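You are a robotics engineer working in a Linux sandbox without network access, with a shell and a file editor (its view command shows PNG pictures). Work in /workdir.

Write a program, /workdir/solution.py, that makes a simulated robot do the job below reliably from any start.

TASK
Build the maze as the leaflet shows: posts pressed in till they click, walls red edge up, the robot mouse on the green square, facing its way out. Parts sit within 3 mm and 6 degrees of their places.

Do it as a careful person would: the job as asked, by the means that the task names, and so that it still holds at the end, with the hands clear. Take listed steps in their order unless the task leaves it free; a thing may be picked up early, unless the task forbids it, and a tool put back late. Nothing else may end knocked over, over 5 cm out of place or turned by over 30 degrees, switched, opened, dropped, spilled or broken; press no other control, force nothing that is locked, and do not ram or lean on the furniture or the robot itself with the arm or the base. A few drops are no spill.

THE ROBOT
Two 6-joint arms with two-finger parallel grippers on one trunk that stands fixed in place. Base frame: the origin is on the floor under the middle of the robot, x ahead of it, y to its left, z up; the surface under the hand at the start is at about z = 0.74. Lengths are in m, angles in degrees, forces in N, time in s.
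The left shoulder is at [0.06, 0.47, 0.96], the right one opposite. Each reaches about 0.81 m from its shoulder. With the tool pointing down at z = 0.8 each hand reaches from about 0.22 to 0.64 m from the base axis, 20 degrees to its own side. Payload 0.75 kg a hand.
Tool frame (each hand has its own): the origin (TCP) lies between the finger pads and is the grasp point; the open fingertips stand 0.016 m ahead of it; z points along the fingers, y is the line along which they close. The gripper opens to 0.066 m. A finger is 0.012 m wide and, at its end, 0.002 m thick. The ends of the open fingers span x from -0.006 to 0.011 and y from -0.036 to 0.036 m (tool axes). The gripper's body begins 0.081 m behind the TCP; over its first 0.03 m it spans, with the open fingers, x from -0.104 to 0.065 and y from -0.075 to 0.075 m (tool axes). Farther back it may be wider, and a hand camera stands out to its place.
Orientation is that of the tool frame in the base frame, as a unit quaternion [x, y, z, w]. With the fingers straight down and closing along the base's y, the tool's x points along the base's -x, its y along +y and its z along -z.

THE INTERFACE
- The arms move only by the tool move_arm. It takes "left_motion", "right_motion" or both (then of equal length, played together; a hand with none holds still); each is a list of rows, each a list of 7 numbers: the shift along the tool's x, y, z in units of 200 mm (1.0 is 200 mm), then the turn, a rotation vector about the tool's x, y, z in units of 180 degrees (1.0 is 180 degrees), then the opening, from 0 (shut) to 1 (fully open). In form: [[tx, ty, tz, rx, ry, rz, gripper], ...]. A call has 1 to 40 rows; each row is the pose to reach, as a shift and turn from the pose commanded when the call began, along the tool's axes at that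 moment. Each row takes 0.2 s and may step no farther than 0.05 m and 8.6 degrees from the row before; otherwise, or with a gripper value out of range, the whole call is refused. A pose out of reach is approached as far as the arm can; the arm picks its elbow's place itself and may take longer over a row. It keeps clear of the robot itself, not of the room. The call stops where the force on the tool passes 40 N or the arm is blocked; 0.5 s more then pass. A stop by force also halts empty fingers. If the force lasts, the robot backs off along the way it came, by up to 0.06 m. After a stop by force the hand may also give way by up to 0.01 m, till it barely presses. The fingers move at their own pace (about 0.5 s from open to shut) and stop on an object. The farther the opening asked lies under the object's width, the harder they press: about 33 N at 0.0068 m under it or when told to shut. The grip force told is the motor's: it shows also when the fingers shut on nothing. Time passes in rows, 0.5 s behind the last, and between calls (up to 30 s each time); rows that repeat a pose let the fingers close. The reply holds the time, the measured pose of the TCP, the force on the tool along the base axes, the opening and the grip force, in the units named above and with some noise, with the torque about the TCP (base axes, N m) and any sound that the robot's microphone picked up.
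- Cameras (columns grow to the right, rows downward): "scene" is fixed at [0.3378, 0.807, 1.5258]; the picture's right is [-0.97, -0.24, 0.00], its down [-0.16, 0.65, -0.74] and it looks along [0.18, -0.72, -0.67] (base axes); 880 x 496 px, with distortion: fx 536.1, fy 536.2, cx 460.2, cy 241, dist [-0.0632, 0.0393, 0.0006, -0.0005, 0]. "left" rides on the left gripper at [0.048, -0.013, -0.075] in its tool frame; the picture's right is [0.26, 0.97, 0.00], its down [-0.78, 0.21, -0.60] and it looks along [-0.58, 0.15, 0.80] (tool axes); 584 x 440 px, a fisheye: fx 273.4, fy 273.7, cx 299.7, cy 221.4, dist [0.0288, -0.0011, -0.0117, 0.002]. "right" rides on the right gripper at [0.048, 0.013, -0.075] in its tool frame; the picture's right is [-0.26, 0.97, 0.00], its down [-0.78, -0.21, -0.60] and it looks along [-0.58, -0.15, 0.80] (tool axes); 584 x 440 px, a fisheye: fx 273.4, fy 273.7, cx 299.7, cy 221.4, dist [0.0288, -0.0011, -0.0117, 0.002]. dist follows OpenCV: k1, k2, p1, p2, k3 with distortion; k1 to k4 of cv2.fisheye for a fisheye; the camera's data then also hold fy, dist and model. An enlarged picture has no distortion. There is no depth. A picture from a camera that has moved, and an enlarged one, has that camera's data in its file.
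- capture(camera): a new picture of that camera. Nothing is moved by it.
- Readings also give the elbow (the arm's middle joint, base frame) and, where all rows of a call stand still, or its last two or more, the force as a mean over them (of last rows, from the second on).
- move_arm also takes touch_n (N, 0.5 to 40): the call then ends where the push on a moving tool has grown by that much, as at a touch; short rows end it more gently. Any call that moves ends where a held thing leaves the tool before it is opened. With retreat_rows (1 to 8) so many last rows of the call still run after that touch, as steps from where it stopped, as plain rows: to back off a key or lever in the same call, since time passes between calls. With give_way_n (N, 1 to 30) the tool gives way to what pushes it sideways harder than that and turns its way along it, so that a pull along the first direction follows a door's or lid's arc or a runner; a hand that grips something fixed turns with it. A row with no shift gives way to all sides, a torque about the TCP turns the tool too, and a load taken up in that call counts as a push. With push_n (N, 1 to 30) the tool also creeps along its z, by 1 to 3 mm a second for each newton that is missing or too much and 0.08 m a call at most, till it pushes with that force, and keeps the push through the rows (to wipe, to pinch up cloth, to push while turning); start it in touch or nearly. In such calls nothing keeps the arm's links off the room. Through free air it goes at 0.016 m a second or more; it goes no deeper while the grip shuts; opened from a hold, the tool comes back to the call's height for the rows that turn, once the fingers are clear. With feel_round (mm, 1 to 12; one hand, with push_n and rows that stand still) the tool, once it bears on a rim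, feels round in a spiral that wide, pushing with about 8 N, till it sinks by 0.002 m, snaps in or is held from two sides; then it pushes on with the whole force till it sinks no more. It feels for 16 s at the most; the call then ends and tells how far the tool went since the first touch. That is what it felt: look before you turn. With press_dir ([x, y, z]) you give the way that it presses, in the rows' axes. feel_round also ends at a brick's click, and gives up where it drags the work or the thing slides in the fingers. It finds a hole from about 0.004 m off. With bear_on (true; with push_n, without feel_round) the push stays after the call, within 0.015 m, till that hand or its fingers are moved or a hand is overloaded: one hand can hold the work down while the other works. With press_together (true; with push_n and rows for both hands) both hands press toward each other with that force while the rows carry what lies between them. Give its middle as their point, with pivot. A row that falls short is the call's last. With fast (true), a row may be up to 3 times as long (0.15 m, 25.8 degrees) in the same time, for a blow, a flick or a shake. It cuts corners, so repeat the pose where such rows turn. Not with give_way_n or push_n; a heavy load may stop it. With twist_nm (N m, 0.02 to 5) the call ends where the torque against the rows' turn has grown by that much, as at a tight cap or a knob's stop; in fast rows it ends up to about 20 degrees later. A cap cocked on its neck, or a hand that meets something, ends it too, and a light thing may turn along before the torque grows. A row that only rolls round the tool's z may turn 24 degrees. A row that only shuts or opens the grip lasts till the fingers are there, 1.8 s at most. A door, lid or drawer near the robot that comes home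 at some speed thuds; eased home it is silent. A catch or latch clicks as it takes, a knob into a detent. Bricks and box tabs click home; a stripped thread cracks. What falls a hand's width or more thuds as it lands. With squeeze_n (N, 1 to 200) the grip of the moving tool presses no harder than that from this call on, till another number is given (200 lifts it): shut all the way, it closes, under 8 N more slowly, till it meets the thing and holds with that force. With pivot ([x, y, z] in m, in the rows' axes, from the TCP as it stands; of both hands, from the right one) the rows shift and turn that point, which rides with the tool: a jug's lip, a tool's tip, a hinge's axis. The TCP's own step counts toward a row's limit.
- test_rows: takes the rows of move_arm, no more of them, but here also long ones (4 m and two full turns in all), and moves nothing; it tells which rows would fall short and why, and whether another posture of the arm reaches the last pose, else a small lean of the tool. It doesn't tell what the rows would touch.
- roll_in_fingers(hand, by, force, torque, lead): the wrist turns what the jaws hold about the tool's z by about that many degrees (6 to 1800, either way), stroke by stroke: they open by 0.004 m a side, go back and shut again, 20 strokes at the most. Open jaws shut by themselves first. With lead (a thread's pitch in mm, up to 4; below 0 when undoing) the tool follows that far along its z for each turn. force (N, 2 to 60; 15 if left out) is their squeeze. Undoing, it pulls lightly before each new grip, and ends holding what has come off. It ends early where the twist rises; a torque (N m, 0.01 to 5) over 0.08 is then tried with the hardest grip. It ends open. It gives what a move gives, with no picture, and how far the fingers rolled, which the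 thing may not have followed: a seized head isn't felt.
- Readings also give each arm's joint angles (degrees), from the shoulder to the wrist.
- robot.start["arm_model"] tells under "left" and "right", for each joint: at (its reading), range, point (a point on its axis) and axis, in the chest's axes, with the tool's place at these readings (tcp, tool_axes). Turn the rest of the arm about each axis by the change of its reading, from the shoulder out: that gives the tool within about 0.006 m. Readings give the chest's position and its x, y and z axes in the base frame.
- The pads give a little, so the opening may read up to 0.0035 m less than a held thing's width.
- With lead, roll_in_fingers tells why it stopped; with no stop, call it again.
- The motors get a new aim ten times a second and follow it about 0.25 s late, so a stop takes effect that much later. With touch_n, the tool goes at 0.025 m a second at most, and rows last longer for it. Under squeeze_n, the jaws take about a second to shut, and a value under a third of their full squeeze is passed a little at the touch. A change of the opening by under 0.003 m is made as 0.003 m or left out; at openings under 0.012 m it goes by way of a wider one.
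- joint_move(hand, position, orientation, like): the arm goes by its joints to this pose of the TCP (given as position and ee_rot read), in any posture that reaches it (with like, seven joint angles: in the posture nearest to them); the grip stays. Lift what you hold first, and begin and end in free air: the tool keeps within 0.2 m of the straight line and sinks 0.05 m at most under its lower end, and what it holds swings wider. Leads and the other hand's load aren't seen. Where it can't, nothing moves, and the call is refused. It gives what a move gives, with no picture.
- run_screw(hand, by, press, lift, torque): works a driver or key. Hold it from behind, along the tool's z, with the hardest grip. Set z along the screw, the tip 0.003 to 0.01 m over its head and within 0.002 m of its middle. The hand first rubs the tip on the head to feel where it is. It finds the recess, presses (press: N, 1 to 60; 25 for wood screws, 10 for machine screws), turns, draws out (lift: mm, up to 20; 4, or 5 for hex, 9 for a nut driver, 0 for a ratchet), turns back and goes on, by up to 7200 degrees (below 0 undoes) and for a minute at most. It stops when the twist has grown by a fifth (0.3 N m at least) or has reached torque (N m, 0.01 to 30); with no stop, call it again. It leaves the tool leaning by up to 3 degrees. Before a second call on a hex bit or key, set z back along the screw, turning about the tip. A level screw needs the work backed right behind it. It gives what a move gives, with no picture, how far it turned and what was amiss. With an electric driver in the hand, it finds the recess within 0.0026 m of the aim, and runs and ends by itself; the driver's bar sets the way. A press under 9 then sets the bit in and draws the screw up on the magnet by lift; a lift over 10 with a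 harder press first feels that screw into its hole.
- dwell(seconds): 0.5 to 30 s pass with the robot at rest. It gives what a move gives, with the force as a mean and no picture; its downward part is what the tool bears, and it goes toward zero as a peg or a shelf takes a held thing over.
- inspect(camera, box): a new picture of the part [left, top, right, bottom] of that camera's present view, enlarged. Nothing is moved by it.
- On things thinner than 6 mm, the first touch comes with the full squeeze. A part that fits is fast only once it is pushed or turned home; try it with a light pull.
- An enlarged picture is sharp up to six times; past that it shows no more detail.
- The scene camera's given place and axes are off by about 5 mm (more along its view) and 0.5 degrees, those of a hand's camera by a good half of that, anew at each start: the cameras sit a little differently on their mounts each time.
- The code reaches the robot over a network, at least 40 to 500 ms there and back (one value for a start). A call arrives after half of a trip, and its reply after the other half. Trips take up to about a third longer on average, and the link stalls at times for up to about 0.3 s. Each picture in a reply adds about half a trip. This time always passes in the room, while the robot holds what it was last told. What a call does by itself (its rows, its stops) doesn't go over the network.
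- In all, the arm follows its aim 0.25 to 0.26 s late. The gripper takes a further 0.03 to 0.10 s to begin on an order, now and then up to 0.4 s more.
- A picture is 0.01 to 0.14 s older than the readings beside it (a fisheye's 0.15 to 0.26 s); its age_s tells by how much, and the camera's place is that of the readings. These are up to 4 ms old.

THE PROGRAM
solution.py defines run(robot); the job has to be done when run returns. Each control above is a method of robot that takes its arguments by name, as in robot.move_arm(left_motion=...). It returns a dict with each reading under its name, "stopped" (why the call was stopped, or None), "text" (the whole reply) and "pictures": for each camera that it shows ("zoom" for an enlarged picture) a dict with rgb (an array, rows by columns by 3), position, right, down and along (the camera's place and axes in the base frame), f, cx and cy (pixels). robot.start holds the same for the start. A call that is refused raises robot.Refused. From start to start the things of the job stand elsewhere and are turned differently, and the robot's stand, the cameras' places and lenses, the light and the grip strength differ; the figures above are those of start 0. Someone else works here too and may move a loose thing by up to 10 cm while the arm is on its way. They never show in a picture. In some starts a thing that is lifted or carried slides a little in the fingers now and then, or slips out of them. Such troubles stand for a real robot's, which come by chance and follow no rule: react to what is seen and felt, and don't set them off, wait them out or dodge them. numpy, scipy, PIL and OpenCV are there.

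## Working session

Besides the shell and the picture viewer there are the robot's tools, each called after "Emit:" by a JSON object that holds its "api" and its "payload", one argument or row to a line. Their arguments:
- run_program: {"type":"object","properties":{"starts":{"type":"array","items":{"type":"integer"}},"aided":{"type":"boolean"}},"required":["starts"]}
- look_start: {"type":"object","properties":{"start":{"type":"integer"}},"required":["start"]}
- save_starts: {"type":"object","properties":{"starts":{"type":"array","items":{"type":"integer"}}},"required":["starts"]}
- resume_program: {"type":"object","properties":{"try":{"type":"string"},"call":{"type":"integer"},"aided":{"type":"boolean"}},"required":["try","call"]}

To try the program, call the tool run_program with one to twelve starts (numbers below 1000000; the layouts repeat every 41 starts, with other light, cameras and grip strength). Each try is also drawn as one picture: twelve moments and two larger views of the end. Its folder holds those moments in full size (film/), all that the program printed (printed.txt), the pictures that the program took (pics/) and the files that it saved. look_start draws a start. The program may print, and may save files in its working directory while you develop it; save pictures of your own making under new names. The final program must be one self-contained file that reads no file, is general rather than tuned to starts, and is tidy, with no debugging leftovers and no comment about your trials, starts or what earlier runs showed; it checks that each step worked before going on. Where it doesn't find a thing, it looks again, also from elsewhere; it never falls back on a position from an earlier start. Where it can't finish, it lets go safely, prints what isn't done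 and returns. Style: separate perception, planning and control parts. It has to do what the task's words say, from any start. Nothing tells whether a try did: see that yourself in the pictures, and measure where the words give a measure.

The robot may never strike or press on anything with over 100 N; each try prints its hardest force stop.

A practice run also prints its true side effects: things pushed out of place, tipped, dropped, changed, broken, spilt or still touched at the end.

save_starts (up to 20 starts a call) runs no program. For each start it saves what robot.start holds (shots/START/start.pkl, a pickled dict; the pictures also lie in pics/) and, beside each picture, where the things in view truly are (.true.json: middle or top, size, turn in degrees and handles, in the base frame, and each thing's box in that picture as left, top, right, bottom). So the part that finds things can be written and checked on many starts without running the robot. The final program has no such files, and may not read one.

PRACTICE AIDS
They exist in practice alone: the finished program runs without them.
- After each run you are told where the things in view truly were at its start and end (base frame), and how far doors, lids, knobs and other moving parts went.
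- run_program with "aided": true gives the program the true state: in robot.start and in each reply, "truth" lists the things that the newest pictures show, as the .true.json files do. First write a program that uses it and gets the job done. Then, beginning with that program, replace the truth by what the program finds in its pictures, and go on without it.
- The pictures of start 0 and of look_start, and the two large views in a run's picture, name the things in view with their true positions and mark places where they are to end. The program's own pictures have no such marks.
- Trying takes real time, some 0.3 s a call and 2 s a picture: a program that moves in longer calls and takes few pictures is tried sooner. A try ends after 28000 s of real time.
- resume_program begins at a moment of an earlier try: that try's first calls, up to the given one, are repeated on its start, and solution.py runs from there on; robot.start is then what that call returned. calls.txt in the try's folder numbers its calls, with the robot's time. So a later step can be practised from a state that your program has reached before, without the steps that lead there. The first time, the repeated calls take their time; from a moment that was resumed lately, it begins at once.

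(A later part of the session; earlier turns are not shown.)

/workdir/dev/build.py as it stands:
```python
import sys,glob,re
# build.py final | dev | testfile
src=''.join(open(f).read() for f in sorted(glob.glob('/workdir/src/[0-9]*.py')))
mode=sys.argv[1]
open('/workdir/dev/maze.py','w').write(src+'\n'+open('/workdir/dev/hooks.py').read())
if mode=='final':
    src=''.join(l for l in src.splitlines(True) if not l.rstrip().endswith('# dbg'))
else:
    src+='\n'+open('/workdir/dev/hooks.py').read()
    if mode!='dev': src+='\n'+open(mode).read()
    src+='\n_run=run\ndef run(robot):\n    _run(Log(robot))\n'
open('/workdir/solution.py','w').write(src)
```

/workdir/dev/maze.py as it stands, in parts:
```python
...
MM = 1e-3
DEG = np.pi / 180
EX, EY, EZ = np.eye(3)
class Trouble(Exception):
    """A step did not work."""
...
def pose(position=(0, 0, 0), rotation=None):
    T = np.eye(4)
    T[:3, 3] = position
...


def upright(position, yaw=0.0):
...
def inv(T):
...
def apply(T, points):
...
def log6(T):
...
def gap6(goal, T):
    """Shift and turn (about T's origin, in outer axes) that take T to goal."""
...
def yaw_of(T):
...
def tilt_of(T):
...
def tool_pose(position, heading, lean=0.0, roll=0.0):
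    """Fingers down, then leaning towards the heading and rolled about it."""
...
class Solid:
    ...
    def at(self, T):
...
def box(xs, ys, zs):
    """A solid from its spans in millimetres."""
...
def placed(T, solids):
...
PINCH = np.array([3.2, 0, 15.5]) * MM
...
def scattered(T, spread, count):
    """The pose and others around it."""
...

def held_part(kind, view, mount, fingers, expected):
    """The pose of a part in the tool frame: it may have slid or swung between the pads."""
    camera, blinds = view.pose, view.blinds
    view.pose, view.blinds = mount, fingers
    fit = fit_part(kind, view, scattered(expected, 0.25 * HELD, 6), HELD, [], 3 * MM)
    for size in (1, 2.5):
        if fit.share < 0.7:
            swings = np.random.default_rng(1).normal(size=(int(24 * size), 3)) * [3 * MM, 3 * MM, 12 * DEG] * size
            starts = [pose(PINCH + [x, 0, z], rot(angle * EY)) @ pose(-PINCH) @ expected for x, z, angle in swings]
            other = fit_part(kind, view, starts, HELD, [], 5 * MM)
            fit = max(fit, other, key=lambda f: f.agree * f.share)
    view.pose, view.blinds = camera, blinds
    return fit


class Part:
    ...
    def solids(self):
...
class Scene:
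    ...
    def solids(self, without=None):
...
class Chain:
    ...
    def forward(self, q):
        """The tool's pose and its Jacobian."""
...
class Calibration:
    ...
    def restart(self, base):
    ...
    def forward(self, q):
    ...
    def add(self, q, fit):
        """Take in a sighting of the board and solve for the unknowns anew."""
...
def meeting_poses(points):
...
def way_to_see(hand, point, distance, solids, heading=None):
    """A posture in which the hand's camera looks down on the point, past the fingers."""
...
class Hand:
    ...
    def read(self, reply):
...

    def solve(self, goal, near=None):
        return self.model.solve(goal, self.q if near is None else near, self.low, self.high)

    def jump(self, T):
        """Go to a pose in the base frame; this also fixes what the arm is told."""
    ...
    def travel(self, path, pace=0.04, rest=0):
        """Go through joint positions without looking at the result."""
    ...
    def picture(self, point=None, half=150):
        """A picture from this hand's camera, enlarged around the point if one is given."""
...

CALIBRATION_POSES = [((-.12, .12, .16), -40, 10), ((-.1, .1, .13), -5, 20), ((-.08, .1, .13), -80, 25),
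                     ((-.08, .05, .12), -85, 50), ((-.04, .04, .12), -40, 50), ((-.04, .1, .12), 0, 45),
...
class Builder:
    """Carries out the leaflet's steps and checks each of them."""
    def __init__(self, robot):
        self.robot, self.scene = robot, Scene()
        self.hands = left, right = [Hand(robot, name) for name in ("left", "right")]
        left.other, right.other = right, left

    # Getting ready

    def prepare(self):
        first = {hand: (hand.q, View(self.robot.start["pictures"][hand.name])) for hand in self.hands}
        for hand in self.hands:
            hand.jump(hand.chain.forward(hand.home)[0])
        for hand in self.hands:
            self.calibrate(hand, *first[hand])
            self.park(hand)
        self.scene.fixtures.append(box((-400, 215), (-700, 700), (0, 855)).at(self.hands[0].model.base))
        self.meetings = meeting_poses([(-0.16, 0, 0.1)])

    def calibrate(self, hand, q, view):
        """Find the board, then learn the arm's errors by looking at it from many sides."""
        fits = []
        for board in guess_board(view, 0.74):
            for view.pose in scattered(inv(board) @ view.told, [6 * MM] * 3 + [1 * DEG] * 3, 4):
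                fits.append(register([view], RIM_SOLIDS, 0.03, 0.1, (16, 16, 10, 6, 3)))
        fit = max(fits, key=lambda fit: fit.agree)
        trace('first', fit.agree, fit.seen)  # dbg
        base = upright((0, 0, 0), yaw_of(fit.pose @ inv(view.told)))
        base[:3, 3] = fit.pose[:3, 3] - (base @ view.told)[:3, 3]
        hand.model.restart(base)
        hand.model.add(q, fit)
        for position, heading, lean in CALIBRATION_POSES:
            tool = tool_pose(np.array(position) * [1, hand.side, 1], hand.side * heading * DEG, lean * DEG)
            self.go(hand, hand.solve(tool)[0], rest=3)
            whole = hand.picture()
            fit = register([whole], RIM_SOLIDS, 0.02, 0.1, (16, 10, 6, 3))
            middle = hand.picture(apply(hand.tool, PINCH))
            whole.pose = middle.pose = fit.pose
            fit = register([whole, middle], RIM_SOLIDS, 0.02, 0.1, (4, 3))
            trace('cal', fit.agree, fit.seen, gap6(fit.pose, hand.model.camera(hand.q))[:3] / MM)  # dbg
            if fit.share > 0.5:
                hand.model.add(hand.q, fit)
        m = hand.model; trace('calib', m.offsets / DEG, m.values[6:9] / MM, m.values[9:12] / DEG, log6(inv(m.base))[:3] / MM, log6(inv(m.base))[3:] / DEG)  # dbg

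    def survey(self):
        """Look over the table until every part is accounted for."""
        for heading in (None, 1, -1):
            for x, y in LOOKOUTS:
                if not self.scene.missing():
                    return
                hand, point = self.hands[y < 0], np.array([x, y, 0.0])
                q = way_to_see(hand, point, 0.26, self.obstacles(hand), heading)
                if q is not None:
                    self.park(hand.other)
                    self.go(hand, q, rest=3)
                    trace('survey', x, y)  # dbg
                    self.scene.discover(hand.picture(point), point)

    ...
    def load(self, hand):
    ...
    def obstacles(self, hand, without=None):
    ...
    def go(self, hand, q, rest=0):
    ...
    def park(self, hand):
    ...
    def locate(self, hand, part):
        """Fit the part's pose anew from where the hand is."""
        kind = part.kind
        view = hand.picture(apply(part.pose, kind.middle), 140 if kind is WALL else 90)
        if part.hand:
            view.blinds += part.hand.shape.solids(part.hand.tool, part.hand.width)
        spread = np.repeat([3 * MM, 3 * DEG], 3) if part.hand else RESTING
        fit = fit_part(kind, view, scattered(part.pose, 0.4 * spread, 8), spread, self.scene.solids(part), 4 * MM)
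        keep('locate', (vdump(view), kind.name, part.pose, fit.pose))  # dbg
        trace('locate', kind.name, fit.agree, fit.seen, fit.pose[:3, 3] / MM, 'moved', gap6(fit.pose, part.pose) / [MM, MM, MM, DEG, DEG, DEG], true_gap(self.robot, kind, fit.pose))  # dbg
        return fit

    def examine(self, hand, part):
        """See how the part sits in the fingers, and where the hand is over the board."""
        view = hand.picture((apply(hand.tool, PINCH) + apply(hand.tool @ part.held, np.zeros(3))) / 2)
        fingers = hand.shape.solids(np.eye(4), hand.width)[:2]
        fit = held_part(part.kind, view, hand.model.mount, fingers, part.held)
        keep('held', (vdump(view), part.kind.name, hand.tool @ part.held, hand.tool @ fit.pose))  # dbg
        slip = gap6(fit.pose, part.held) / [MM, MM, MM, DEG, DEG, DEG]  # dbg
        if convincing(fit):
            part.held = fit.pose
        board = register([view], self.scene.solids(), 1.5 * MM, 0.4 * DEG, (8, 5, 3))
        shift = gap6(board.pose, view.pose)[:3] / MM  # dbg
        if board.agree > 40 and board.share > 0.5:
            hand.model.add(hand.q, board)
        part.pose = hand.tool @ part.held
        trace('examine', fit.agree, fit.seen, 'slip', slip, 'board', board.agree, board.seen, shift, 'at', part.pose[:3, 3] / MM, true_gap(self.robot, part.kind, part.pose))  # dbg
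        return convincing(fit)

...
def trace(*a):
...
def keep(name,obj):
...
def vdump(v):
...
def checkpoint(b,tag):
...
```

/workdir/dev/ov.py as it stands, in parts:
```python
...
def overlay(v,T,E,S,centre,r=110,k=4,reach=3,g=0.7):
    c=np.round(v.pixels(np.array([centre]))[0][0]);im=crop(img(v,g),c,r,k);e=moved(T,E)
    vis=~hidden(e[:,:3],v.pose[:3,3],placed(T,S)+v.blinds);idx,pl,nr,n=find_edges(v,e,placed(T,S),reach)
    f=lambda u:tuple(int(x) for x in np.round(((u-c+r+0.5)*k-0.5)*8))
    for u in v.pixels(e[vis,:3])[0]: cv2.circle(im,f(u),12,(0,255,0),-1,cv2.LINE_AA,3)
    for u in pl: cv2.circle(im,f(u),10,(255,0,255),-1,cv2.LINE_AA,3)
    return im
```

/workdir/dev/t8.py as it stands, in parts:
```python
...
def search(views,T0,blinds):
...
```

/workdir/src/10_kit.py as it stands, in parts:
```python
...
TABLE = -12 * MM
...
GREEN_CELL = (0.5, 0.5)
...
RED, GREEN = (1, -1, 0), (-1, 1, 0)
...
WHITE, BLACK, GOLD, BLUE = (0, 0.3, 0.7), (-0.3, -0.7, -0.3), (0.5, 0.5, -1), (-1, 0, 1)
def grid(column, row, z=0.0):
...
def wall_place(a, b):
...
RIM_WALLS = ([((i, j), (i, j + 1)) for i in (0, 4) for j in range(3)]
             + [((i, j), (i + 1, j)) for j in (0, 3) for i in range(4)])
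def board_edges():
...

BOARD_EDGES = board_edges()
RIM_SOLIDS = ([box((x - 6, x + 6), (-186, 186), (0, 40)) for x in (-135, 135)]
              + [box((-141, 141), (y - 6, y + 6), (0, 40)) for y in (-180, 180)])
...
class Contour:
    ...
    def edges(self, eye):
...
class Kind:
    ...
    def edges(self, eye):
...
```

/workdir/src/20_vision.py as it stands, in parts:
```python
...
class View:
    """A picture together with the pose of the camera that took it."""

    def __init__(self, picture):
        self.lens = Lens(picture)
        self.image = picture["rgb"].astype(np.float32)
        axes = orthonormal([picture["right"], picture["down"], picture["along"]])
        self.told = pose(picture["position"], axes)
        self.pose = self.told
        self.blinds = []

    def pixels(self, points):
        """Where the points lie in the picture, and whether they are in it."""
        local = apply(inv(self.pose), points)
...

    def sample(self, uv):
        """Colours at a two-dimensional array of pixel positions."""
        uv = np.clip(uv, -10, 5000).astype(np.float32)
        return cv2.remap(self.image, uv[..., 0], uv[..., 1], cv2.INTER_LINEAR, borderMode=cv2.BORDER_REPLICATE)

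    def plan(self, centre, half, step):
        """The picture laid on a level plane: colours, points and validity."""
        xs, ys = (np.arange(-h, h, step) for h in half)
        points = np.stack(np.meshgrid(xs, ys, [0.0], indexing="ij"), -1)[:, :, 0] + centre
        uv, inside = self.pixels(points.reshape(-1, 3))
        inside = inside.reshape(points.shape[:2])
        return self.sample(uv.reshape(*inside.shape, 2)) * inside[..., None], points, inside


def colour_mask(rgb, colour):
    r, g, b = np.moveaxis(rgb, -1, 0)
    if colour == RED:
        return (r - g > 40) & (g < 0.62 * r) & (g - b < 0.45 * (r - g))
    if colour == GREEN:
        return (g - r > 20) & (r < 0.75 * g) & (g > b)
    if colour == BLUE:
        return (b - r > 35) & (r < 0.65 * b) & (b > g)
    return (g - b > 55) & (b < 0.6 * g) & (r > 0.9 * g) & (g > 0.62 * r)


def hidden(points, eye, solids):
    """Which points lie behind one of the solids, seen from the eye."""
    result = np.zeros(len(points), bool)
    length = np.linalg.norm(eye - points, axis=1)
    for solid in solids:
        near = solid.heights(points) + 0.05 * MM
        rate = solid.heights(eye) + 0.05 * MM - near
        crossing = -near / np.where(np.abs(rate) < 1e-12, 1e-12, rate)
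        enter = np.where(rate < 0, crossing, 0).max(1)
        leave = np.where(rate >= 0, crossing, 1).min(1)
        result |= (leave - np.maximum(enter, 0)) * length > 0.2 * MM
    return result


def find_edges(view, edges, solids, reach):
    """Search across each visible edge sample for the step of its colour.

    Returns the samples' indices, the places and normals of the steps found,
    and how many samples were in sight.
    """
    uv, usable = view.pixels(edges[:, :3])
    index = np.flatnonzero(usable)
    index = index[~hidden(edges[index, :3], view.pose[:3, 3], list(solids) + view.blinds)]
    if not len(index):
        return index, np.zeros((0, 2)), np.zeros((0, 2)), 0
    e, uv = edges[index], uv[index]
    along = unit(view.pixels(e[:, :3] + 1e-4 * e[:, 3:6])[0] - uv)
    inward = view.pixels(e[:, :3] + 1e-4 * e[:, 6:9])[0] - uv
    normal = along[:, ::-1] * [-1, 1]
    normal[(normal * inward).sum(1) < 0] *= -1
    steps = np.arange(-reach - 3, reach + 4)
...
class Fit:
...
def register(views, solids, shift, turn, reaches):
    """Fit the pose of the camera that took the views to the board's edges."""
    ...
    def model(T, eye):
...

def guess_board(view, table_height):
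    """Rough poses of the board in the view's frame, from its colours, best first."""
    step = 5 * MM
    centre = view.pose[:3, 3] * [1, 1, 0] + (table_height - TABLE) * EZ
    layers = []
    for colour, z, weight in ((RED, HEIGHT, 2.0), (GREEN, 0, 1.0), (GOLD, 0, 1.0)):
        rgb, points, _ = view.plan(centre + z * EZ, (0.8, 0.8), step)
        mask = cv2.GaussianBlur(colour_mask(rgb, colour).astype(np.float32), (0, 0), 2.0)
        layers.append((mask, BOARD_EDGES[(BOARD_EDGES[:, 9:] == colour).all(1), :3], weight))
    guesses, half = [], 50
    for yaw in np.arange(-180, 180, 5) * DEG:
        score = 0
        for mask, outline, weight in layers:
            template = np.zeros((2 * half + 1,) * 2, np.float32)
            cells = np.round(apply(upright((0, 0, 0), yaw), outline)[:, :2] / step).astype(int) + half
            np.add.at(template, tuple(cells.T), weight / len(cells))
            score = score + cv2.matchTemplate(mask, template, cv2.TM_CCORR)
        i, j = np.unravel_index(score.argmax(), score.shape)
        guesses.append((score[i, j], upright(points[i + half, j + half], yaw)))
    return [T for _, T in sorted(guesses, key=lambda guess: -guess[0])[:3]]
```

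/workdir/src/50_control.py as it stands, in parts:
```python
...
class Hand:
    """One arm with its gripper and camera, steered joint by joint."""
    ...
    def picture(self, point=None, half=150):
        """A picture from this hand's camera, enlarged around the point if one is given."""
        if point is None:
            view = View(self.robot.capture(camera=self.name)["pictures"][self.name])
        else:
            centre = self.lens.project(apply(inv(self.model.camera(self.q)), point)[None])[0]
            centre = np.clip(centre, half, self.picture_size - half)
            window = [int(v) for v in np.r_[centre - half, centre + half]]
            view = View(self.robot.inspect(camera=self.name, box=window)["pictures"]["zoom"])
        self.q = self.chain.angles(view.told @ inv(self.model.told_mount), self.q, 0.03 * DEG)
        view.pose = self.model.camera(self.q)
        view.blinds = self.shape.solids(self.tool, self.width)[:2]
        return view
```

View /workdir/pics/sheet2.png

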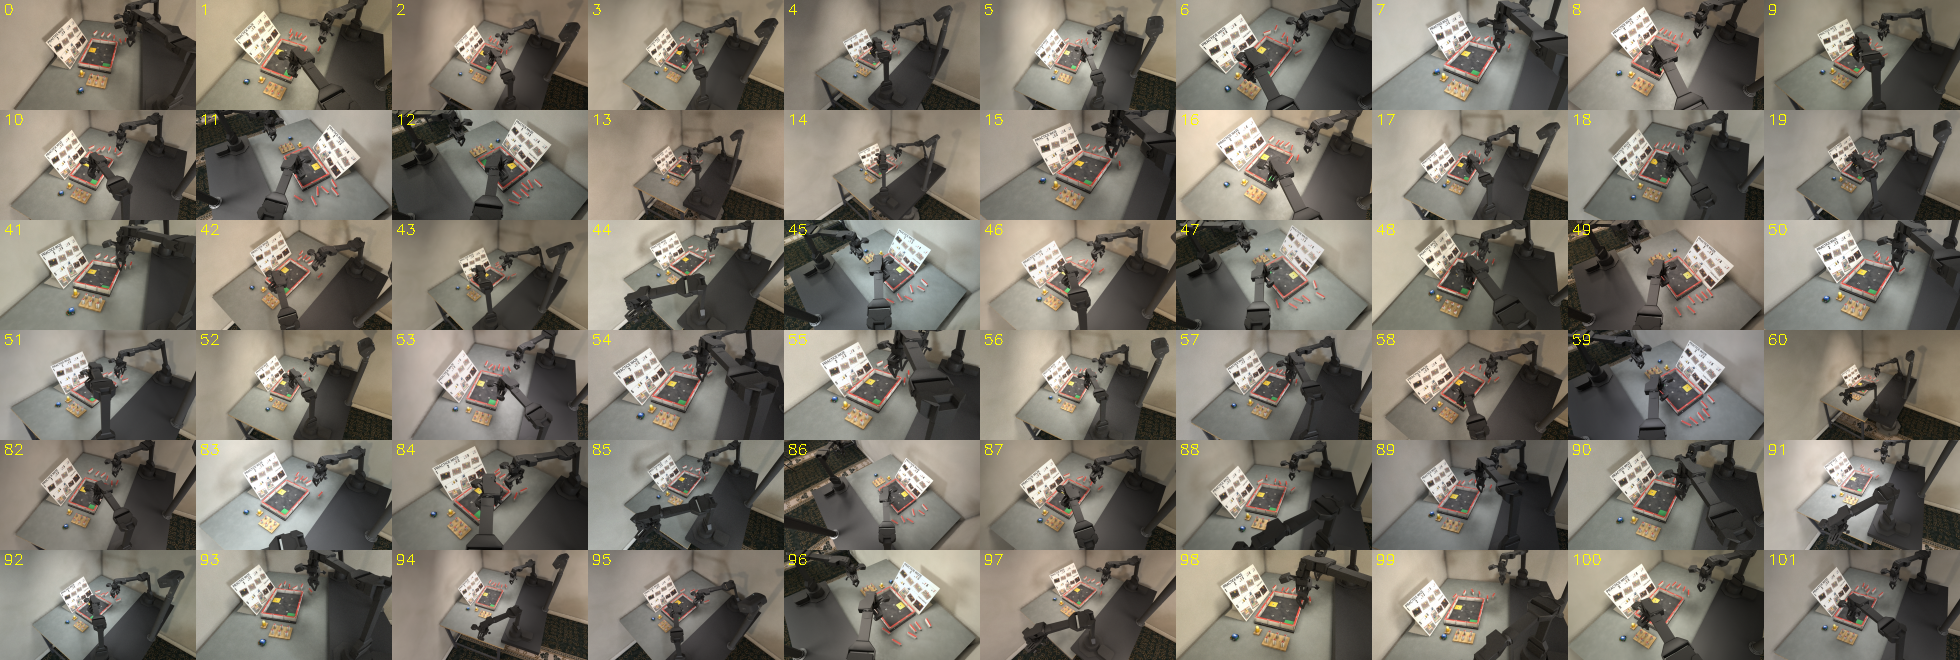

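```bash
cd /workdir; cat > dev/scan.py <<'E'
import sys,re,glob,numpy as np
for d in sorted(glob.glob(f'/workdir/runs/{int(sys.argv[1]):03d}_*'),key=lambda d:int(d.split('start')[1])):
    L=open(d+'/trace.txt').read().split('\n');print('=====',d.split('/')[-1],len(L),L[-2][:60])
    for l in L:
        show=False
        m=re.search(r'locate (\w+) (\d+) (\d+) \[(.*?)\] moved \[(.*?)\]',l)
        if m:
            g=np.array(m[5].split(),float);show=np.abs(g[:3]).max()>3.5 or abs(g[5])>6 or int(m[2])<0.62*int(m[3])
        m=re.search(r'examine (\d+) (\d+) slip \[(.*?)\] board (\d+) (\d+)',l)
        if m:
            g=np.array(m[3].split(),float);show=np.abs(g[:3]).max()>4.5 or np.abs(g[3:]).max()>6 or int(m[1])<0.6*int(m[2])
        if 'TEXT' in l and not('snap' in l or 'click' in l): show=True
        if 'TROUBLE' in l: show=True
        if show: print(l[:230])
E
python3 dev/scan.py 47 | grep -v "^$" | head -120
```

```text
===== 047_start1 672 [663 p119] CHECKPOINT built 663
[466 p91] locate wall 79 86 [  29.94 -313.17  -12.55] moved [-1.11  6.67 -0.55  0.17 -0.03 -0.03] TRUE d [-0.9 -0.8  0.6] dyaw -0.2 tilt 0/0.2
===== 047_start2 656 [650 p116] CHECKPOINT built 650
[440 p86] examine 73 84 slip [ 6.46  0.79  2.59 -0.95  8.71  1.14] board 156 162 [ 0.01 -0.15  0.17] at [-100.71  100.01   48.19] TRUE d [-0.4 -0.4  0.1] dyaw -0.4 tilt 9/9.0
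[626 p111] locate mouse 110 211 [162.27 354.   -11.76] moved [-1.64 -0.39  0.24 -0.09 -0.04 -0.1 ] TRUE d [22.1  9.6  0. ] dyaw -179.6 tilt 0/0.1
[634 p112] examine 77 157 slip [ 2.82  2.15 -2.51 -3.74 14.83  1.1 ] board 0 0 [-0. -0.  0.] at [164.2  350.27  34.84] TRUE d [20.1 11.  -2.4] dyaw -179.3 tilt 5/9.5
[636 p113] examine 63 116 slip [-16.5   -0.16  -0.6   -1.24 -24.56  -2.71] board 88 96 [-0.39  0.31 -0.02] at [-109.4   138.76   26.65] TRUE d [-18.4  -0.2   9.6] dyaw 177.6 tilt 34/24.0
[638 p114] examine 56 107 slip [ -6.17   1.23  -2.49  -2.2  -14.28   0.74] board 65 86 [ 0.26  0.19 -0.26] at [-98.05 141.78  21.51] TRUE d [-19.2   0.8   9.6] dyaw 178.8 tilt 31/14.1
[640 p115] examine 38 109 slip [-5.22  0.64  4.96 -0.33 -7.13  0.79] board 67 85 [ 0.01  0.06 -0.1 ] at [-90.73 141.5   20.92] TRUE d [-22.6   0.4   9.3] dyaw 178.9 tilt 29/0.8
[650 p116] locate mouse 20 199 [-95.51 136.43  -0.14] moved [-5.51  1.43 -0.14 -0.19 -0.01  0.78] TRUE d [-12.    2.5  10.4] dyaw 173.2 tilt 94/0.2
===== 047_start3 701 [686 p121] CHECKPOINT built 686
[686 p121] locate mouse 117 210 [-89.48 134.9   -0.2 ] moved [ 0.52 -0.1  -0.2  -0.16  0.24 -0.37] TRUE d [-1.1  0.1  0.5] dyaw 0.4 tilt 0/0.3
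===== 047_start4 632 [628 p114] CHECKPOINT built 628
===== 047_start5 97 [168 p85] locate post 0 178 [75.61 51.91  0.  ] moved [0. 0.
[168 p85] locate post 0 178 [75.61 51.91  0.  ] moved [0. 0. 0. 0. 0. 0.] TRUE d [-80.6 223.1   0.5] dyaw 5.9 tilt 0/0.0
===== 047_start6 620 [613 p111] CHECKPOINT built 613
```

```bash
cd /workdir; python3 - <<'E'
import cv2,numpy as np
ims=[cv2.imread(f'shots/{s}/pics/000_{c}.png') for s,c in((5,'left'),(5,'right'),(45,'left'),(56,'left'),(48,'left'),(96,'left'))]
cv2.imwrite('pics/sheet.png',np.vstack([np.hstack(ims[:3]),np.hstack(ims[3:])]))
E
```

```text
(no output)
```

View /workdir/pics/sheet.png

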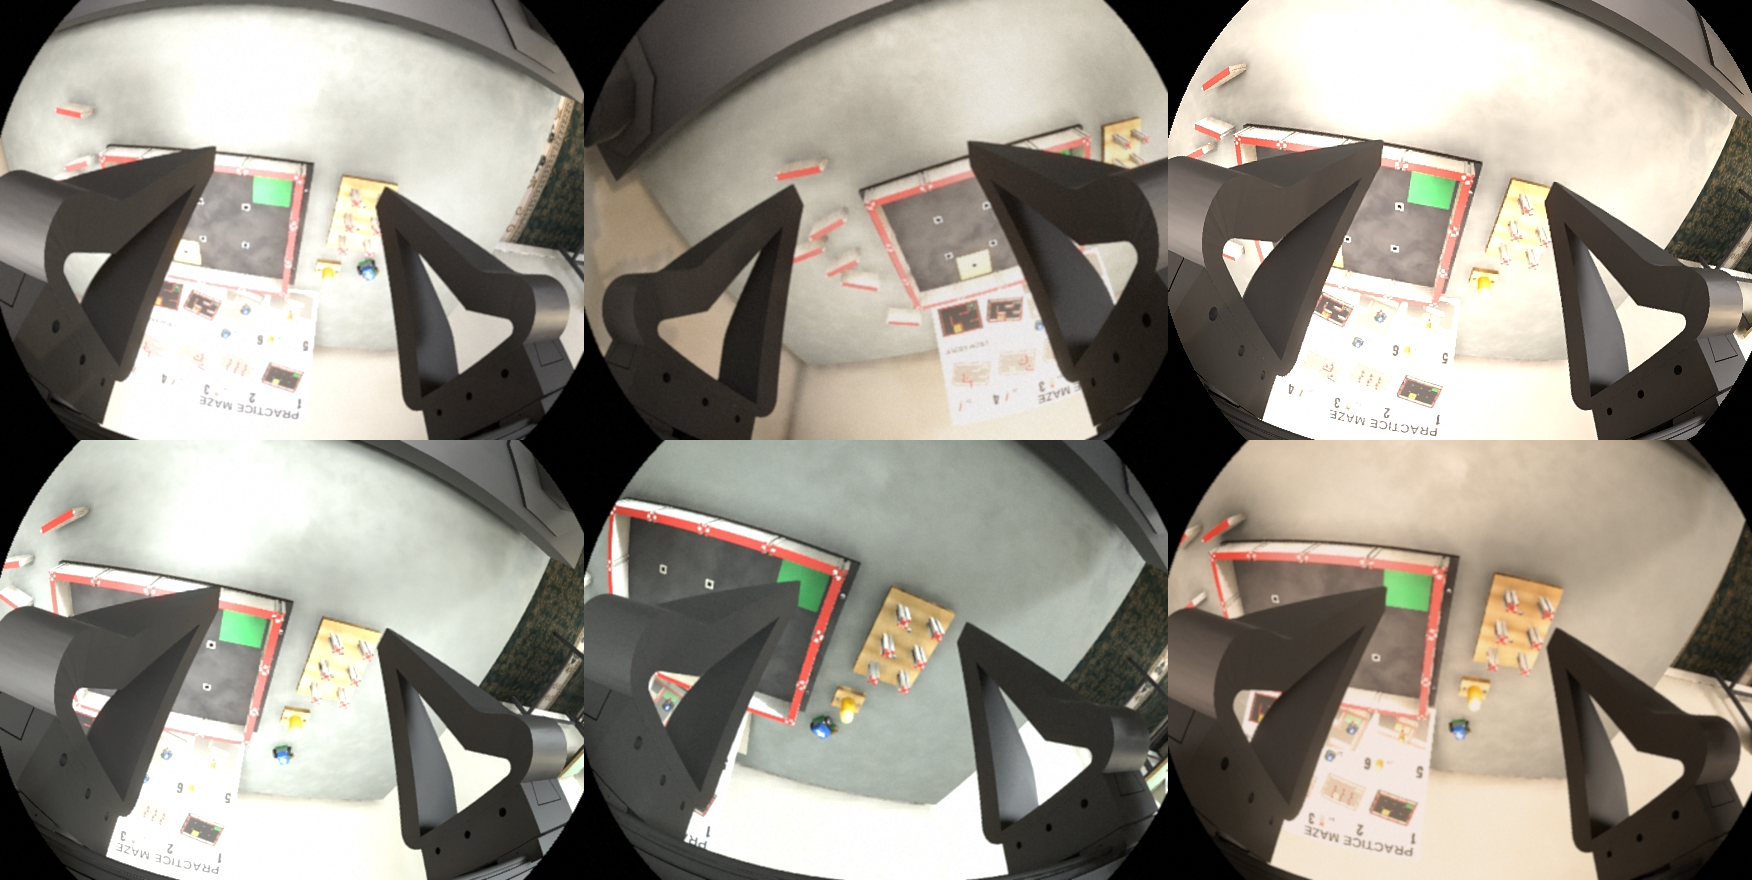

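```bash
cd /workdir; cp -r src dev/src_047; python3 - <<'E'
import re
p='src/20_vision.py';s=open(p).read()
a=s.index('def colour_mask');b=s.index('def hidden')
s=s[:a]+'''def tint(rgb, colour):
    """How much of the colour each pixel has, from 0 to 1, even under glare."""
    r, g, b = np.moveaxis(rgb, -1, 0)
    excess = {RED: r - g - np.maximum(g - b, 0), GREEN: g - np.maximum(r, b),
              BLUE: b - np.maximum(r, g - 20), GOLD: 0.5 * (2 * g - r - b)}[colour]
    return np.tanh(np.maximum(excess, 0) / 60)


'''+s[b:]
s=s.replace('''    """A picture together with the pose of the camera that took it."""
''','''    """A picture together with the pose of the camera that took it.

    Blinds are solids that ride with the camera, given in its frame.
    """
''')
s=s.replace('''    def sample(self, uv):''','''    def covered(self, points, solids):
        """Which points are hidden by the solids or the blinds."""
        return hidden(points, self.pose[:3, 3], solids + placed(self.pose, self.blinds))

    def sample(self, uv):''')
a=s.index('    def plan(self');b=s.index('def tint')
s=s[:a]+'''    def plan(self, centre, half, step):
        """The picture laid on a level square: its colours and their points."""
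        offsets = np.arange(-half, half, step)
        points = np.stack(np.meshgrid(offsets, offsets, [0.0], indexing="ij"), -1)[:, :, 0] + centre
        uv, inside = self.pixels(points.reshape(-1, 3))
        inside = inside.reshape(points.shape[:2])
        return self.sample(uv.reshape(*inside.shape, 2)) * inside[..., None], points


'''+s[b:]
s=s.replace("index = index[~hidden(edges[index, :3], view.pose[:3, 3], list(solids) + view.blinds)]","index = index[~view.covered(edges[index, :3], solids)]")
a=s.index('def guess_board')
s=s[:a]+'''def colour_matches(view, centre, half, step, pattern, yaws):
    """Upright poses near the centre in which a pattern meets its colours, best first.

    The pattern lists, for each colour, level points that should show it.
    """
    scores, size = 0, int(max(np.linalg.norm(points[:, :2], axis=1).max() for _, points in pattern) / step) + 1
    for colour, points in pattern:
        rgb, plane = view.plan(centre + points[0, 2] * EZ, half, step)
        amount = tint(rgb, colour)
        amount = cv2.GaussianBlur(amount, (0, 0), 1.5) - cv2.GaussianBlur(amount, (0, 0), 9)
        kernels = np.zeros((len(yaws), 2 * size + 1, 2 * size + 1), np.float32)
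        for kernel, yaw in zip(kernels, yaws):
            cells = np.round(apply(upright((0, 0, 0), yaw), points)[:, :2] / step).astype(int) + size
            np.add.at(kernel, tuple(cells.T), 1 / len(cells))
        scores = scores + np.array([cv2.filter2D(amount, -1, k, borderType=cv2.BORDER_CONSTANT) for k in kernels])
    best = scores.max(0)
    peaks = np.argwhere((best >= cv2.dilate(best, np.ones((9, 9)))) & (best > 0.06))
    return [upright(np.r_[plane[i, j, :2], centre[2]], yaws[scores[:, i, j].argmax()])
            for i, j in sorted(peaks, key=lambda peak: -best[tuple(peak)])]


def find_board(view, table_height):
    """The pose of the camera over the board, wherever in the view the board lies."""
    camera, fits = view.pose, []
    centre = np.r_[camera[:2, 3], table_height - TABLE]
    for board in colour_matches(view, centre, 0.7, 5 * MM, BOARD_PATTERN, np.arange(0, 360, 4) * DEG)[:4]:
        for view.pose in scattered(inv(board) @ camera, np.repeat([8 * MM, 1 * DEG], 3), 5):
            fits.append(register([view], RIM_SOLIDS, 0.03, 0.1, (20, 16, 10, 6, 3)))
    return max(fits, key=lambda fit: fit.agree * fit.share, default=None)
'''
open(p,'w').write(s)

p='src/10_kit.py';s=open(p).read()
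s=s.replace('''BOARD_EDGES = board_edges()
''','''def patch(centre, length, width):
    """Points all over a level rectangle, from millimetres."""
    shares = np.linspace(-0.45, 0.45, 25)
    return (np.array(list(itertools.product(length * shares, width * shares[::3], [0]))) + centre) * MM


BOARD_EDGES = board_edges()
BOARD_PATTERN = [(RED, np.vstack([apply(wall_place(*ends), patch((0, 0, 40), 90, 12)) for ends in RIM_WALLS])),
                 (GREEN, grid(*GREEN_CELL) + patch((0, 0, 0), 66, 66))]
''')
open(p,'w').write(s)

p='src/50_control.py';s=open(p).read()
s=s.replace("view.blinds = self.shape.solids(self.tool, self.width)[:2]","view.blinds = self.shape.solids(inv(self.model.mount), self.width)[:2]")
open(p,'w').write(s)
E
python3 dev/build.py dev; cat > dev/g3.py <<'E'
exec(open('/workdir/dev/ov.py').read())
import pickle,time
S=list(range(20))+list(range(41,61))+list(range(82,102))
class Rb: pass
for s in S:
    r=Rb();r.start=pickle.load(open(f'/workdir/shots/{s}/start.pkl','rb'));o=f'{s:3d}'
    for n in('left','right'):
        h=Hand(r,n);v=View(r.start['pictures'][n]);v.blinds=h.shape.solids(inv(h.model.mount),h.width)[:2];t=time.time()
        f=find_board(v,0.74)
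        if f is None: o+='  none';continue
        B=v.told@inv(f.pose)
        o+=f'  {f.agree:4d}/{f.seen:4d} {f.share:.2f} {np.round(B[:3,3]/MM)} tilt {tilt_of(B)/DEG:4.1f} yaw {yaw_of(B)/DEG:6.1f}'
    print(o,f'{time.time()-t:.1f}s')
E
python3 dev/g3.py
```

```text
  0   428/ 530 0.81 [552.  15. 738.] tilt  2.7 yaw   -1.0   536/ 604 0.89 [562.   5. 749.] tilt  0.4 yaw    0.7 1.2s
  1   339/ 395 0.86 [570.  14. 746.] tilt  1.2 yaw    2.4   479/ 596 0.80 [533.  -3. 736.] tilt  4.6 yaw    0.9 1.4s
  2   385/ 460 0.84 [571.   4. 753.] tilt  0.5 yaw    2.2   502/ 555 0.90 [540.  12. 751.] tilt  2.6 yaw    3.7 1.1s
  3   335/ 395 0.85 [552. -13. 761.] tilt  2.5 yaw    0.6   504/ 583 0.86 [565.  -5. 755.] tilt  4.7 yaw    3.8 1.2s
  4   279/ 335 0.83 [567.   8. 756.] tilt  1.7 yaw    0.8   394/ 526 0.75 [555.  -6. 752.] tilt  2.3 yaw   -2.4 1.2s
  5   390/ 577 0.68 [593.  67. 747.] tilt  4.0 yaw    7.2   363/ 537 0.68 [555.  34. 763.] tilt  1.7 yaw    6.4 1.3s
  6   222/ 251 0.88 [578.  -4. 759.] tilt  3.1 yaw    0.6   526/ 610 0.86 [519.  20. 745.] tilt  8.6 yaw   -0.9 1.2s
  7   409/ 478 0.86 [535. -45. 760.] tilt  1.5 yaw   -8.8   428/ 549 0.78 [552.  -0. 753.] tilt  1.3 yaw   -0.2 1.3s
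  8   363/ 450 0.81 [578.  17. 756.] tilt  1.6 yaw    3.2   438/ 599 0.73 [562. -26. 755.] tilt  1.7 yaw   -1.4 1.3s
  9   317/ 379 0.84 [553. -11. 758.] tilt  1.3 yaw   -2.4   512/ 601 0.85 [557.   6. 760.] tilt  2.2 yaw   -2.5 1.1s
 10   365/ 414 0.88 [557.   8. 744.] tilt  2.4 yaw   -1.8   464/ 526 0.88 [566.  -8. 762.] tilt  0.5 yaw   -3.2 1.1s
 11   400/ 474 0.84 [560.  10. 745.] tilt  4.6 yaw   -3.3   461/ 524 0.88 [557.  10. 766.] tilt  7.8 yaw   -6.0 1.0s
 12   381/ 494 0.77 [564.  18. 745.] tilt  1.2 yaw    1.2   370/ 429 0.86 [541.  17. 761.] tilt  5.3 yaw    0.9 1.0s
 13   398/ 526 0.76 [562.   7. 743.] tilt  2.0 yaw   -1.3   456/ 534 0.85 [557. -11. 751.] tilt  2.2 yaw    0.6 1.1s
 14   421/ 500 0.84 [553.  24. 737.] tilt  3.7 yaw    3.6   429/ 534 0.80 [561.  11. 762.] tilt  1.7 yaw   -0.3 1.1s
 15   300/ 412 0.73 [569. -18. 768.] tilt  3.0 yaw   -1.1   417/ 502 0.83 [555.  -4. 755.] tilt  2.4 yaw   -3.4 1.2s
 16   292/ 383 0.76 [564.  15. 741.] tilt  3.4 yaw   -1.3   458/ 611 0.75 [559.  -8. 740.] tilt  1.6 yaw   -1.1 1.2s
 17   353/ 424 0.83 [568.  -4. 760.] tilt  1.4 yaw    1.3   431/ 527 0.82 [562. -21. 748.] tilt  3.5 yaw   -0.0 1.2s
 18   339/ 411 0.82 [570.  -1. 752.] tilt  1.3 yaw    2.4   570/ 666 0.86 [543. -16. 742.] tilt  4.2 yaw   -4.0 1.1s
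 19   333/ 369 0.90 [569.   8. 746.] tilt  3.8 yaw   -0.7   500/ 610 0.82 [554.  -7. 752.] tilt  1.3 yaw   -2.2 1.2s
 41   378/ 439 0.86 [547.  13. 733.] tilt  3.1 yaw   -1.0   507/ 618 0.82 [556.   9. 754.] tilt  0.5 yaw    0.6 1.3s
 42   311/ 388 0.80 [570.  13. 737.] tilt  1.2 yaw    2.2   456/ 621 0.73 [529.  -4. 733.] tilt  4.7 yaw    1.1 1.2s
 43   309/ 339 0.91 [574.   8. 755.] tilt  0.7 yaw    2.0   537/ 623 0.86 [541.  18. 742.] tilt  2.6 yaw    3.8 1.1s
 44    71/ 219 0.32 [533. 457. 620.] tilt 13.0 yaw  177.3   460/ 577 0.80 [570. -12. 752.] tilt  4.9 yaw    3.6 1.2s
 45   363/ 456 0.80 [569.   7. 755.] tilt  1.5 yaw    1.0   431/ 568 0.76 [551.  -5. 755.] tilt  2.7 yaw   -2.8 1.2s
 46   333/ 460 0.72 [585.  51. 740.] tilt  5.0 yaw    6.0   410/ 559 0.73 [549.  25. 757.] tilt  1.5 yaw    6.6 1.1s
 47   278/ 378 0.74 [582.  -7. 761.] tilt  3.2 yaw    0.9   459/ 578 0.79 [531.   5. 744.] tilt  8.1 yaw   -2.0 1.2s
 48   321/ 371 0.87 [531. -35. 754.] tilt  1.5 yaw   -8.9   542/ 605 0.90 [554.   1. 755.] tilt  1.3 yaw   -0.1 1.1s
 49   316/ 419 0.75 [579.  19. 759.] tilt  1.3 yaw    3.4   466/ 584 0.80 [566. -19. 747.] tilt  2.3 yaw   -0.9 1.3s
 50   343/ 439 0.78 [561.  -8. 758.] tilt  1.4 yaw   -2.0   451/ 559 0.81 [554.   9. 755.] tilt  2.2 yaw   -2.3 1.3s
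 51   285/ 357 0.80 [556.   4. 741.] tilt  2.3 yaw   -2.1   449/ 565 0.79 [565. -13. 753.] tilt  0.5 yaw   -3.4 1.3s
 52   368/ 477 0.77 [565.  14. 738.] tilt  4.5 yaw   -3.2   374/ 496 0.75 [528.  17. 742.] tilt  7.6 yaw  176.2 1.3s
 53   368/ 442 0.83 [561.   9. 746.] tilt  1.0 yaw    1.0   406/ 531 0.76 [533.  23. 756.] tilt  5.3 yaw    1.7 1.1s
 54   417/ 536 0.78 [562.   7. 744.] tilt  1.9 yaw   -1.4   562/ 620 0.91 [559.  -8. 747.] tilt  1.9 yaw    1.0 1.2s
 55   484/ 577 0.84 [549.  30. 732.] tilt  3.7 yaw    3.4   435/ 559 0.78 [557.  12. 758.] tilt  1.9 yaw   -0.0 1.4s
 56   330/ 388 0.85 [565. -23. 766.] tilt  2.6 yaw   -1.4   415/ 578 0.72 [554.   1. 747.] tilt  2.7 yaw   -3.2 1.4s
 57   341/ 436 0.78 [570.  24. 756.] tilt  3.5 yaw   -0.5   532/ 636 0.84 [553.  -4. 746.] tilt  2.1 yaw   -1.2 1.2s
 58   279/ 327 0.85 [575.  -2. 751.] tilt  1.3 yaw    1.4   555/ 643 0.86 [566. -27. 741.] tilt  3.4 yaw   -0.3 1.3s
 59   336/ 411 0.82 [569.   6. 748.] tilt  1.3 yaw    3.0   504/ 586 0.86 [546. -19. 740.] tilt  4.0 yaw   -5.1 1.3s
 60  none   474/ 565 0.84 [553.  -3. 752.] tilt  1.2 yaw   -1.8 1.3s
 82   366/ 436 0.84 [548.  16. 736.] tilt  3.2 yaw   -0.8   428/ 535 0.80 [562.  -2. 751.] tilt  0.2 yaw    0.1 1.1s
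 83  none   440/ 602 0.73 [536.   1. 728.] tilt  5.0 yaw    0.8 1.3s
 84   298/ 379 0.79 [564.   6. 756.] tilt  0.3 yaw    2.0   531/ 635 0.84 [542.  18. 746.] tilt  2.6 yaw    3.9 1.2s
 85  none   488/ 558 0.87 [569.   1. 754.] tilt  4.5 yaw    4.2 1.1s
 86  none   521/ 611 0.85 [553.  -3. 746.] tilt  2.6 yaw   -2.8 1.2s
 87   400/ 523 0.76 [588.  60. 740.] tilt  4.9 yaw    7.0   436/ 556 0.78 [553.  24. 753.] tilt  1.3 yaw    6.4 1.1s
 88  none   582/ 672 0.87 [525.  17. 739.] tilt  8.2 yaw   -0.6 1.2s
 89   329/ 428 0.77 [536. -47. 756.] tilt  1.7 yaw   -8.7   431/ 588 0.73 [551.   1. 747.] tilt  1.7 yaw -179.9 1.3s
 90   410/ 472 0.87 [574.  14. 754.] tilt  1.4 yaw    3.1   544/ 641 0.85 [564. -18. 749.] tilt  2.0 yaw   -0.8 1.3s
 91  none   439/ 554 0.79 [554.  10. 759.] tilt  2.7 yaw   -2.2 1.3s
 92   353/ 428 0.82 [557.   5. 744.] tilt  2.4 yaw   -2.2   430/ 526 0.82 [565. -10. 757.] tilt  0.4 yaw   -3.5 1.3s
 93   394/ 493 0.80 [569.   9. 752.] tilt  4.2 yaw   -3.2   487/ 570 0.85 [544.   7. 742.] tilt  7.9 yaw   -5.5 1.2s
 94  none   432/ 577 0.75 [526.  29. 744.] tilt  5.3 yaw    2.9 1.2s
 95   371/ 425 0.87 [551.   5. 744.] tilt  2.1 yaw   -1.9   501/ 573 0.87 [563. -11. 738.] tilt  2.3 yaw    0.8 1.0s
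 96   362/ 482 0.75 [559.  26. 734.] tilt  3.4 yaw    4.0   368/ 501 0.73 [559.  11. 762.] tilt  1.9 yaw   -0.1 1.1s
 97  none   478/ 610 0.78 [555.  -3. 749.] tilt  2.4 yaw   -3.0 1.2s
 98   329/ 388 0.85 [565.  16. 738.] tilt  3.4 yaw   -1.0   519/ 647 0.80 [558.  -2. 747.] tilt  1.5 yaw   -1.4 1.1s
 99  none   496/ 665 0.75 [571. -29. 749.] tilt  3.7 yaw   -0.6 1.3s
100   280/ 306 0.92 [570.   1. 757.] tilt  1.5 yaw    3.0   446/ 593 0.75 [539. -26. 736.] tilt  4.1 yaw   -3.9 1.2s
101   309/ 338 0.91 [570.  10. 744.] tilt  3.9 yaw   -0.7   399/ 533 0.75 [557.  -5. 756.] tilt  1.0 yaw  178.5 1.2s
```

```bash
cd /workdir; python3 - <<'E'
p='src/20_vision.py';s=open(p).read()
a=s.index('def find_board')
s=s[:a]+'''def shows(view, pattern, T):
    """How much of its weakest colour a pattern at T shows in the view."""
    return min(tint(view.sample(view.pixels(apply(T, points))[0][None]), colour).mean() for colour, points in pattern)


def find_board(view, table_height):
    """The fit of the camera to the board, wherever in the view the board lies."""
    camera, fits = view.pose, []
    centre = np.r_[camera[:2, 3], table_height - TABLE]
    for board in colour_matches(view, centre, 0.7, 5 * MM, BOARD_PATTERN, np.arange(0, 360, 4) * DEG)[:4]:
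        for view.pose in scattered(inv(board) @ camera, np.repeat([8 * MM, 1 * DEG], 3), 5):
            fit = register([view], RIM_SOLIDS, 0.03, 0.1, (20, 16, 10, 6, 3))
            view.pose = fit.pose
            trace('  board', fit.agree, fit.seen, shows(view, BOARD_PATTERN, np.eye(4)))  # dbg
            if fit.agree > 300 and fit.share > 0.6 and shows(view, BOARD_PATTERN, np.eye(4)) > 0.25:
                fits.append(fit)
    return max(fits, key=lambda fit: fit.agree * fit.share, default=None)
'''
open(p,'w').write(s)

p='src/60_job.py';s=open(p).read()
a=s.index('    def prepare');b=s.index('    def survey')
s=s[:a]+'''    def prepare(self):
        for hand in self.hands:
            hand.jump(hand.chain.forward(hand.home)[0])
        for hand in self.hands:
            self.find_bearings(hand)
            self.calibrate(hand)
            self.park(hand)
        self.scene.fixtures.append(box((-400, 215), (-700, 700), (0, 855)).at(self.hands[0].model.base))

    def find_bearings(self, hand):
        """Look for the board from high above the table."""
        for stance in OVERVIEWS:
            hand.travel([hand.solve(hand.stance(*stance))[0]], rest=3)
            view = hand.picture()
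            fit = find_board(view, TABLE_HEIGHT)
            trace('first', fit and (fit.agree, fit.seen))  # dbg
            if fit:
                base = upright((0, 0, 0), yaw_of(fit.pose @ inv(view.told)))
                base[:3, 3] = fit.pose[:3, 3] - (base @ view.told)[:3, 3]
                hand.model.restart(base)
                hand.model.add(hand.q, fit)
                return
        raise Trouble(f"the {hand.name} hand's camera does not find the maze base")

    def calibrate(self, hand):
        """Learn the arm's errors by looking at the board from many sides."""
        for stance in 2 * CALIBRATION_STANCES:
            if len(hand.model.sightings) > len(CALIBRATION_STANCES):
                m = hand.model; trace('calib', m.offsets / DEG, m.values[6:9] / MM, m.values[9:12] / DEG, log6(inv(m.base))[:3] / MM, log6(inv(m.base))[3:] / DEG)  # dbg
                return
            self.go(hand, hand.solve(hand.stance(*stance))[0], rest=3)
            whole, fits = hand.picture(), []
            for whole.pose in scattered(whole.pose, np.repeat([3 * MM, 1 * DEG], 3), 5):
                fits.append(register([whole], RIM_SOLIDS, 0.02, 0.1, (16, 10, 6, 3)))
            middle = hand.picture(apply(hand.tool, PINCH))
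            whole.pose = middle.pose = max(fits, key=lambda fit: fit.agree).pose
            fit = register([whole, middle], RIM_SOLIDS, 0.02, 0.1, (4, 3))
            trace('cal', fit.agree, fit.seen, gap6(fit.pose, hand.model.camera(hand.q))[:3] / MM)  # dbg
            if fit.agree > 150 and fit.share > 0.6:
                hand.model.add(hand.q, fit)
        raise Trouble(f"the {hand.name} hand's camera does not see the maze base well enough")

'''+s[b:]
s=s.replace('CALIBRATION_POSES = [','TABLE_HEIGHT = 0.74\nOVERVIEWS = [((.44, .15, 1.0), -45, 25), ((.46, .08, 1.02), -20, 10), ((.38, .2, 1.0), -10, 35), ((.48, .25, 1.0), -80, 30)]\nCALIBRATION_STANCES = [')
s=s.replace("        left.other, right.other = right, left\n","        left.other, right.other = right, left\n        self.meetings = meeting_poses([(-0.16, 0, 0.1)])\n")
s=s.replace('''        if part.hand:
            view.blinds += part.hand.shape.solids(part.hand.tool, part.hand.width)
''','''        if part.hand:
            view.blinds += part.hand.shape.solids(inv(view.pose) @ part.hand.tool, part.hand.width)
''')
s=s.replace('''        fingers = hand.shape.solids(np.eye(4), hand.width)[:2]
        fit = held_part(part.kind, view, hand.model.mount, fingers, part.held)''','''        fit = held_part(part.kind, view, hand.model.mount, part.held)''')
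open(p,'w').write(s)

p='src/25_finders.py';s=open(p).read()
s=s.replace("def held_part(kind, view, mount, fingers, expected):","def held_part(kind, view, mount, expected):")
s=s.replace('''    camera, blinds = view.pose, view.blinds
    view.pose, view.blinds = mount, fingers
''','''    camera, view.pose = view.pose, mount
''').replace("    view.pose, view.blinds = camera, blinds\n","    view.pose = camera\n")
open(p,'w').write(s)

p='src/50_control.py';s=open(p).read()
s=s.replace('''    def solve(self, goal, near=None):''','''    def stance(self, position, heading, lean):
        """A pose of the left hand, in metres and degrees, or its mirror image for the right."""
        return tool_pose(np.array(position) * [1, self.side, 1], self.side * heading * DEG, lean * DEG)

    def solve(self, goal, near=None):''')
open(p,'w').write(s)
p='dev/ov.py';s=open(p).read()
s=s.replace("vis=~hidden(e[:,:3],v.pose[:3,3],placed(T,S)+v.blinds)","vis=~v.covered(e[:,:3],placed(T,S))")
open(p,'w').write(s)
E
cat > dev/e15.py <<'E'
def run(robot):
    b=Builder(robot);b.prepare();checkpoint(b,'prepared')
    for x,y,heading in [(0,0.3,None),(0.15,0.32,None),(0.1,0.3,1),(0.15,-0.29,None),(0,-0.29,None),(-0.16,-0.27,None)]:
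        hand,point=b.hands[y<0],np.array([x,y,0.0])
        q=way_to_see(hand,point,0.26,b.obstacles(hand),heading)
        b.park(hand.other);b.go(hand,q,rest=3)
        v=hand.picture(point);keep('survey',(vdump(v),point,getattr(robot,'truth',None)))
E
python3 dev/build.py dev/e15.py; cd dev; python3 - <<'E'
from maze import *
import pickle
class Rb: pass
r=Rb();r.start=pickle.load(open('/workdir/shots/0/start.pkl','rb'))
for n in('left','right'):
    h=Hand(r,n);print(h.chain.forward(h.home)[0][:3,3])
    for st in OVERVIEWS:
        q,g=h.solve(h.stance(*st),h.home);print(q/DEG,g, min(h.chain.forward(p)[0][2,3] for p in np.linspace(h.home,q,20)))
E
```

```text
[0.42 0.41 1.02]
[39.1  11.65 90.07  3.09 53.49 -7.23] [ 0. -0.  0.  0.  0.  0.] 0.9999998443133615
[45.82 38.36 40.44 -4.32 92.22 25.28] [ 0. -0.  0.  0.  0.  0.] 1.015439153918789
[ 50.36  -3.4  112.77 -30.56  46.87  56.8 ] [-0. -0. -0.  0. -0.  0.] 0.999973213218974
[ 16.81  13.44  89.1   29.21  65.93 -72.63] [ 0. -0.  0.  0.  0. -0.] 0.9999999998182747
[ 0.42 -0.41  1.02]
[39.13 11.68 90.01  3.08 53.51 -7.21] [ 0.  0.  0. -0.  0. -0.] 0.9999998413439841
[45.84 38.41 40.33 -4.32 92.27 25.28] [ 0.  0.  0. -0.  0. -0.] 1.015358295638503
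[ 50.39  -3.37 112.72 -30.56  46.89  56.81] [-0.  0. -0. -0. -0. -0.] 0.9999681375056866
[ 16.84  13.46  89.05  29.2   65.93 -72.6 ] [ 0.  0.  0. -0.  0.  0.] 0.9999999998194381
```

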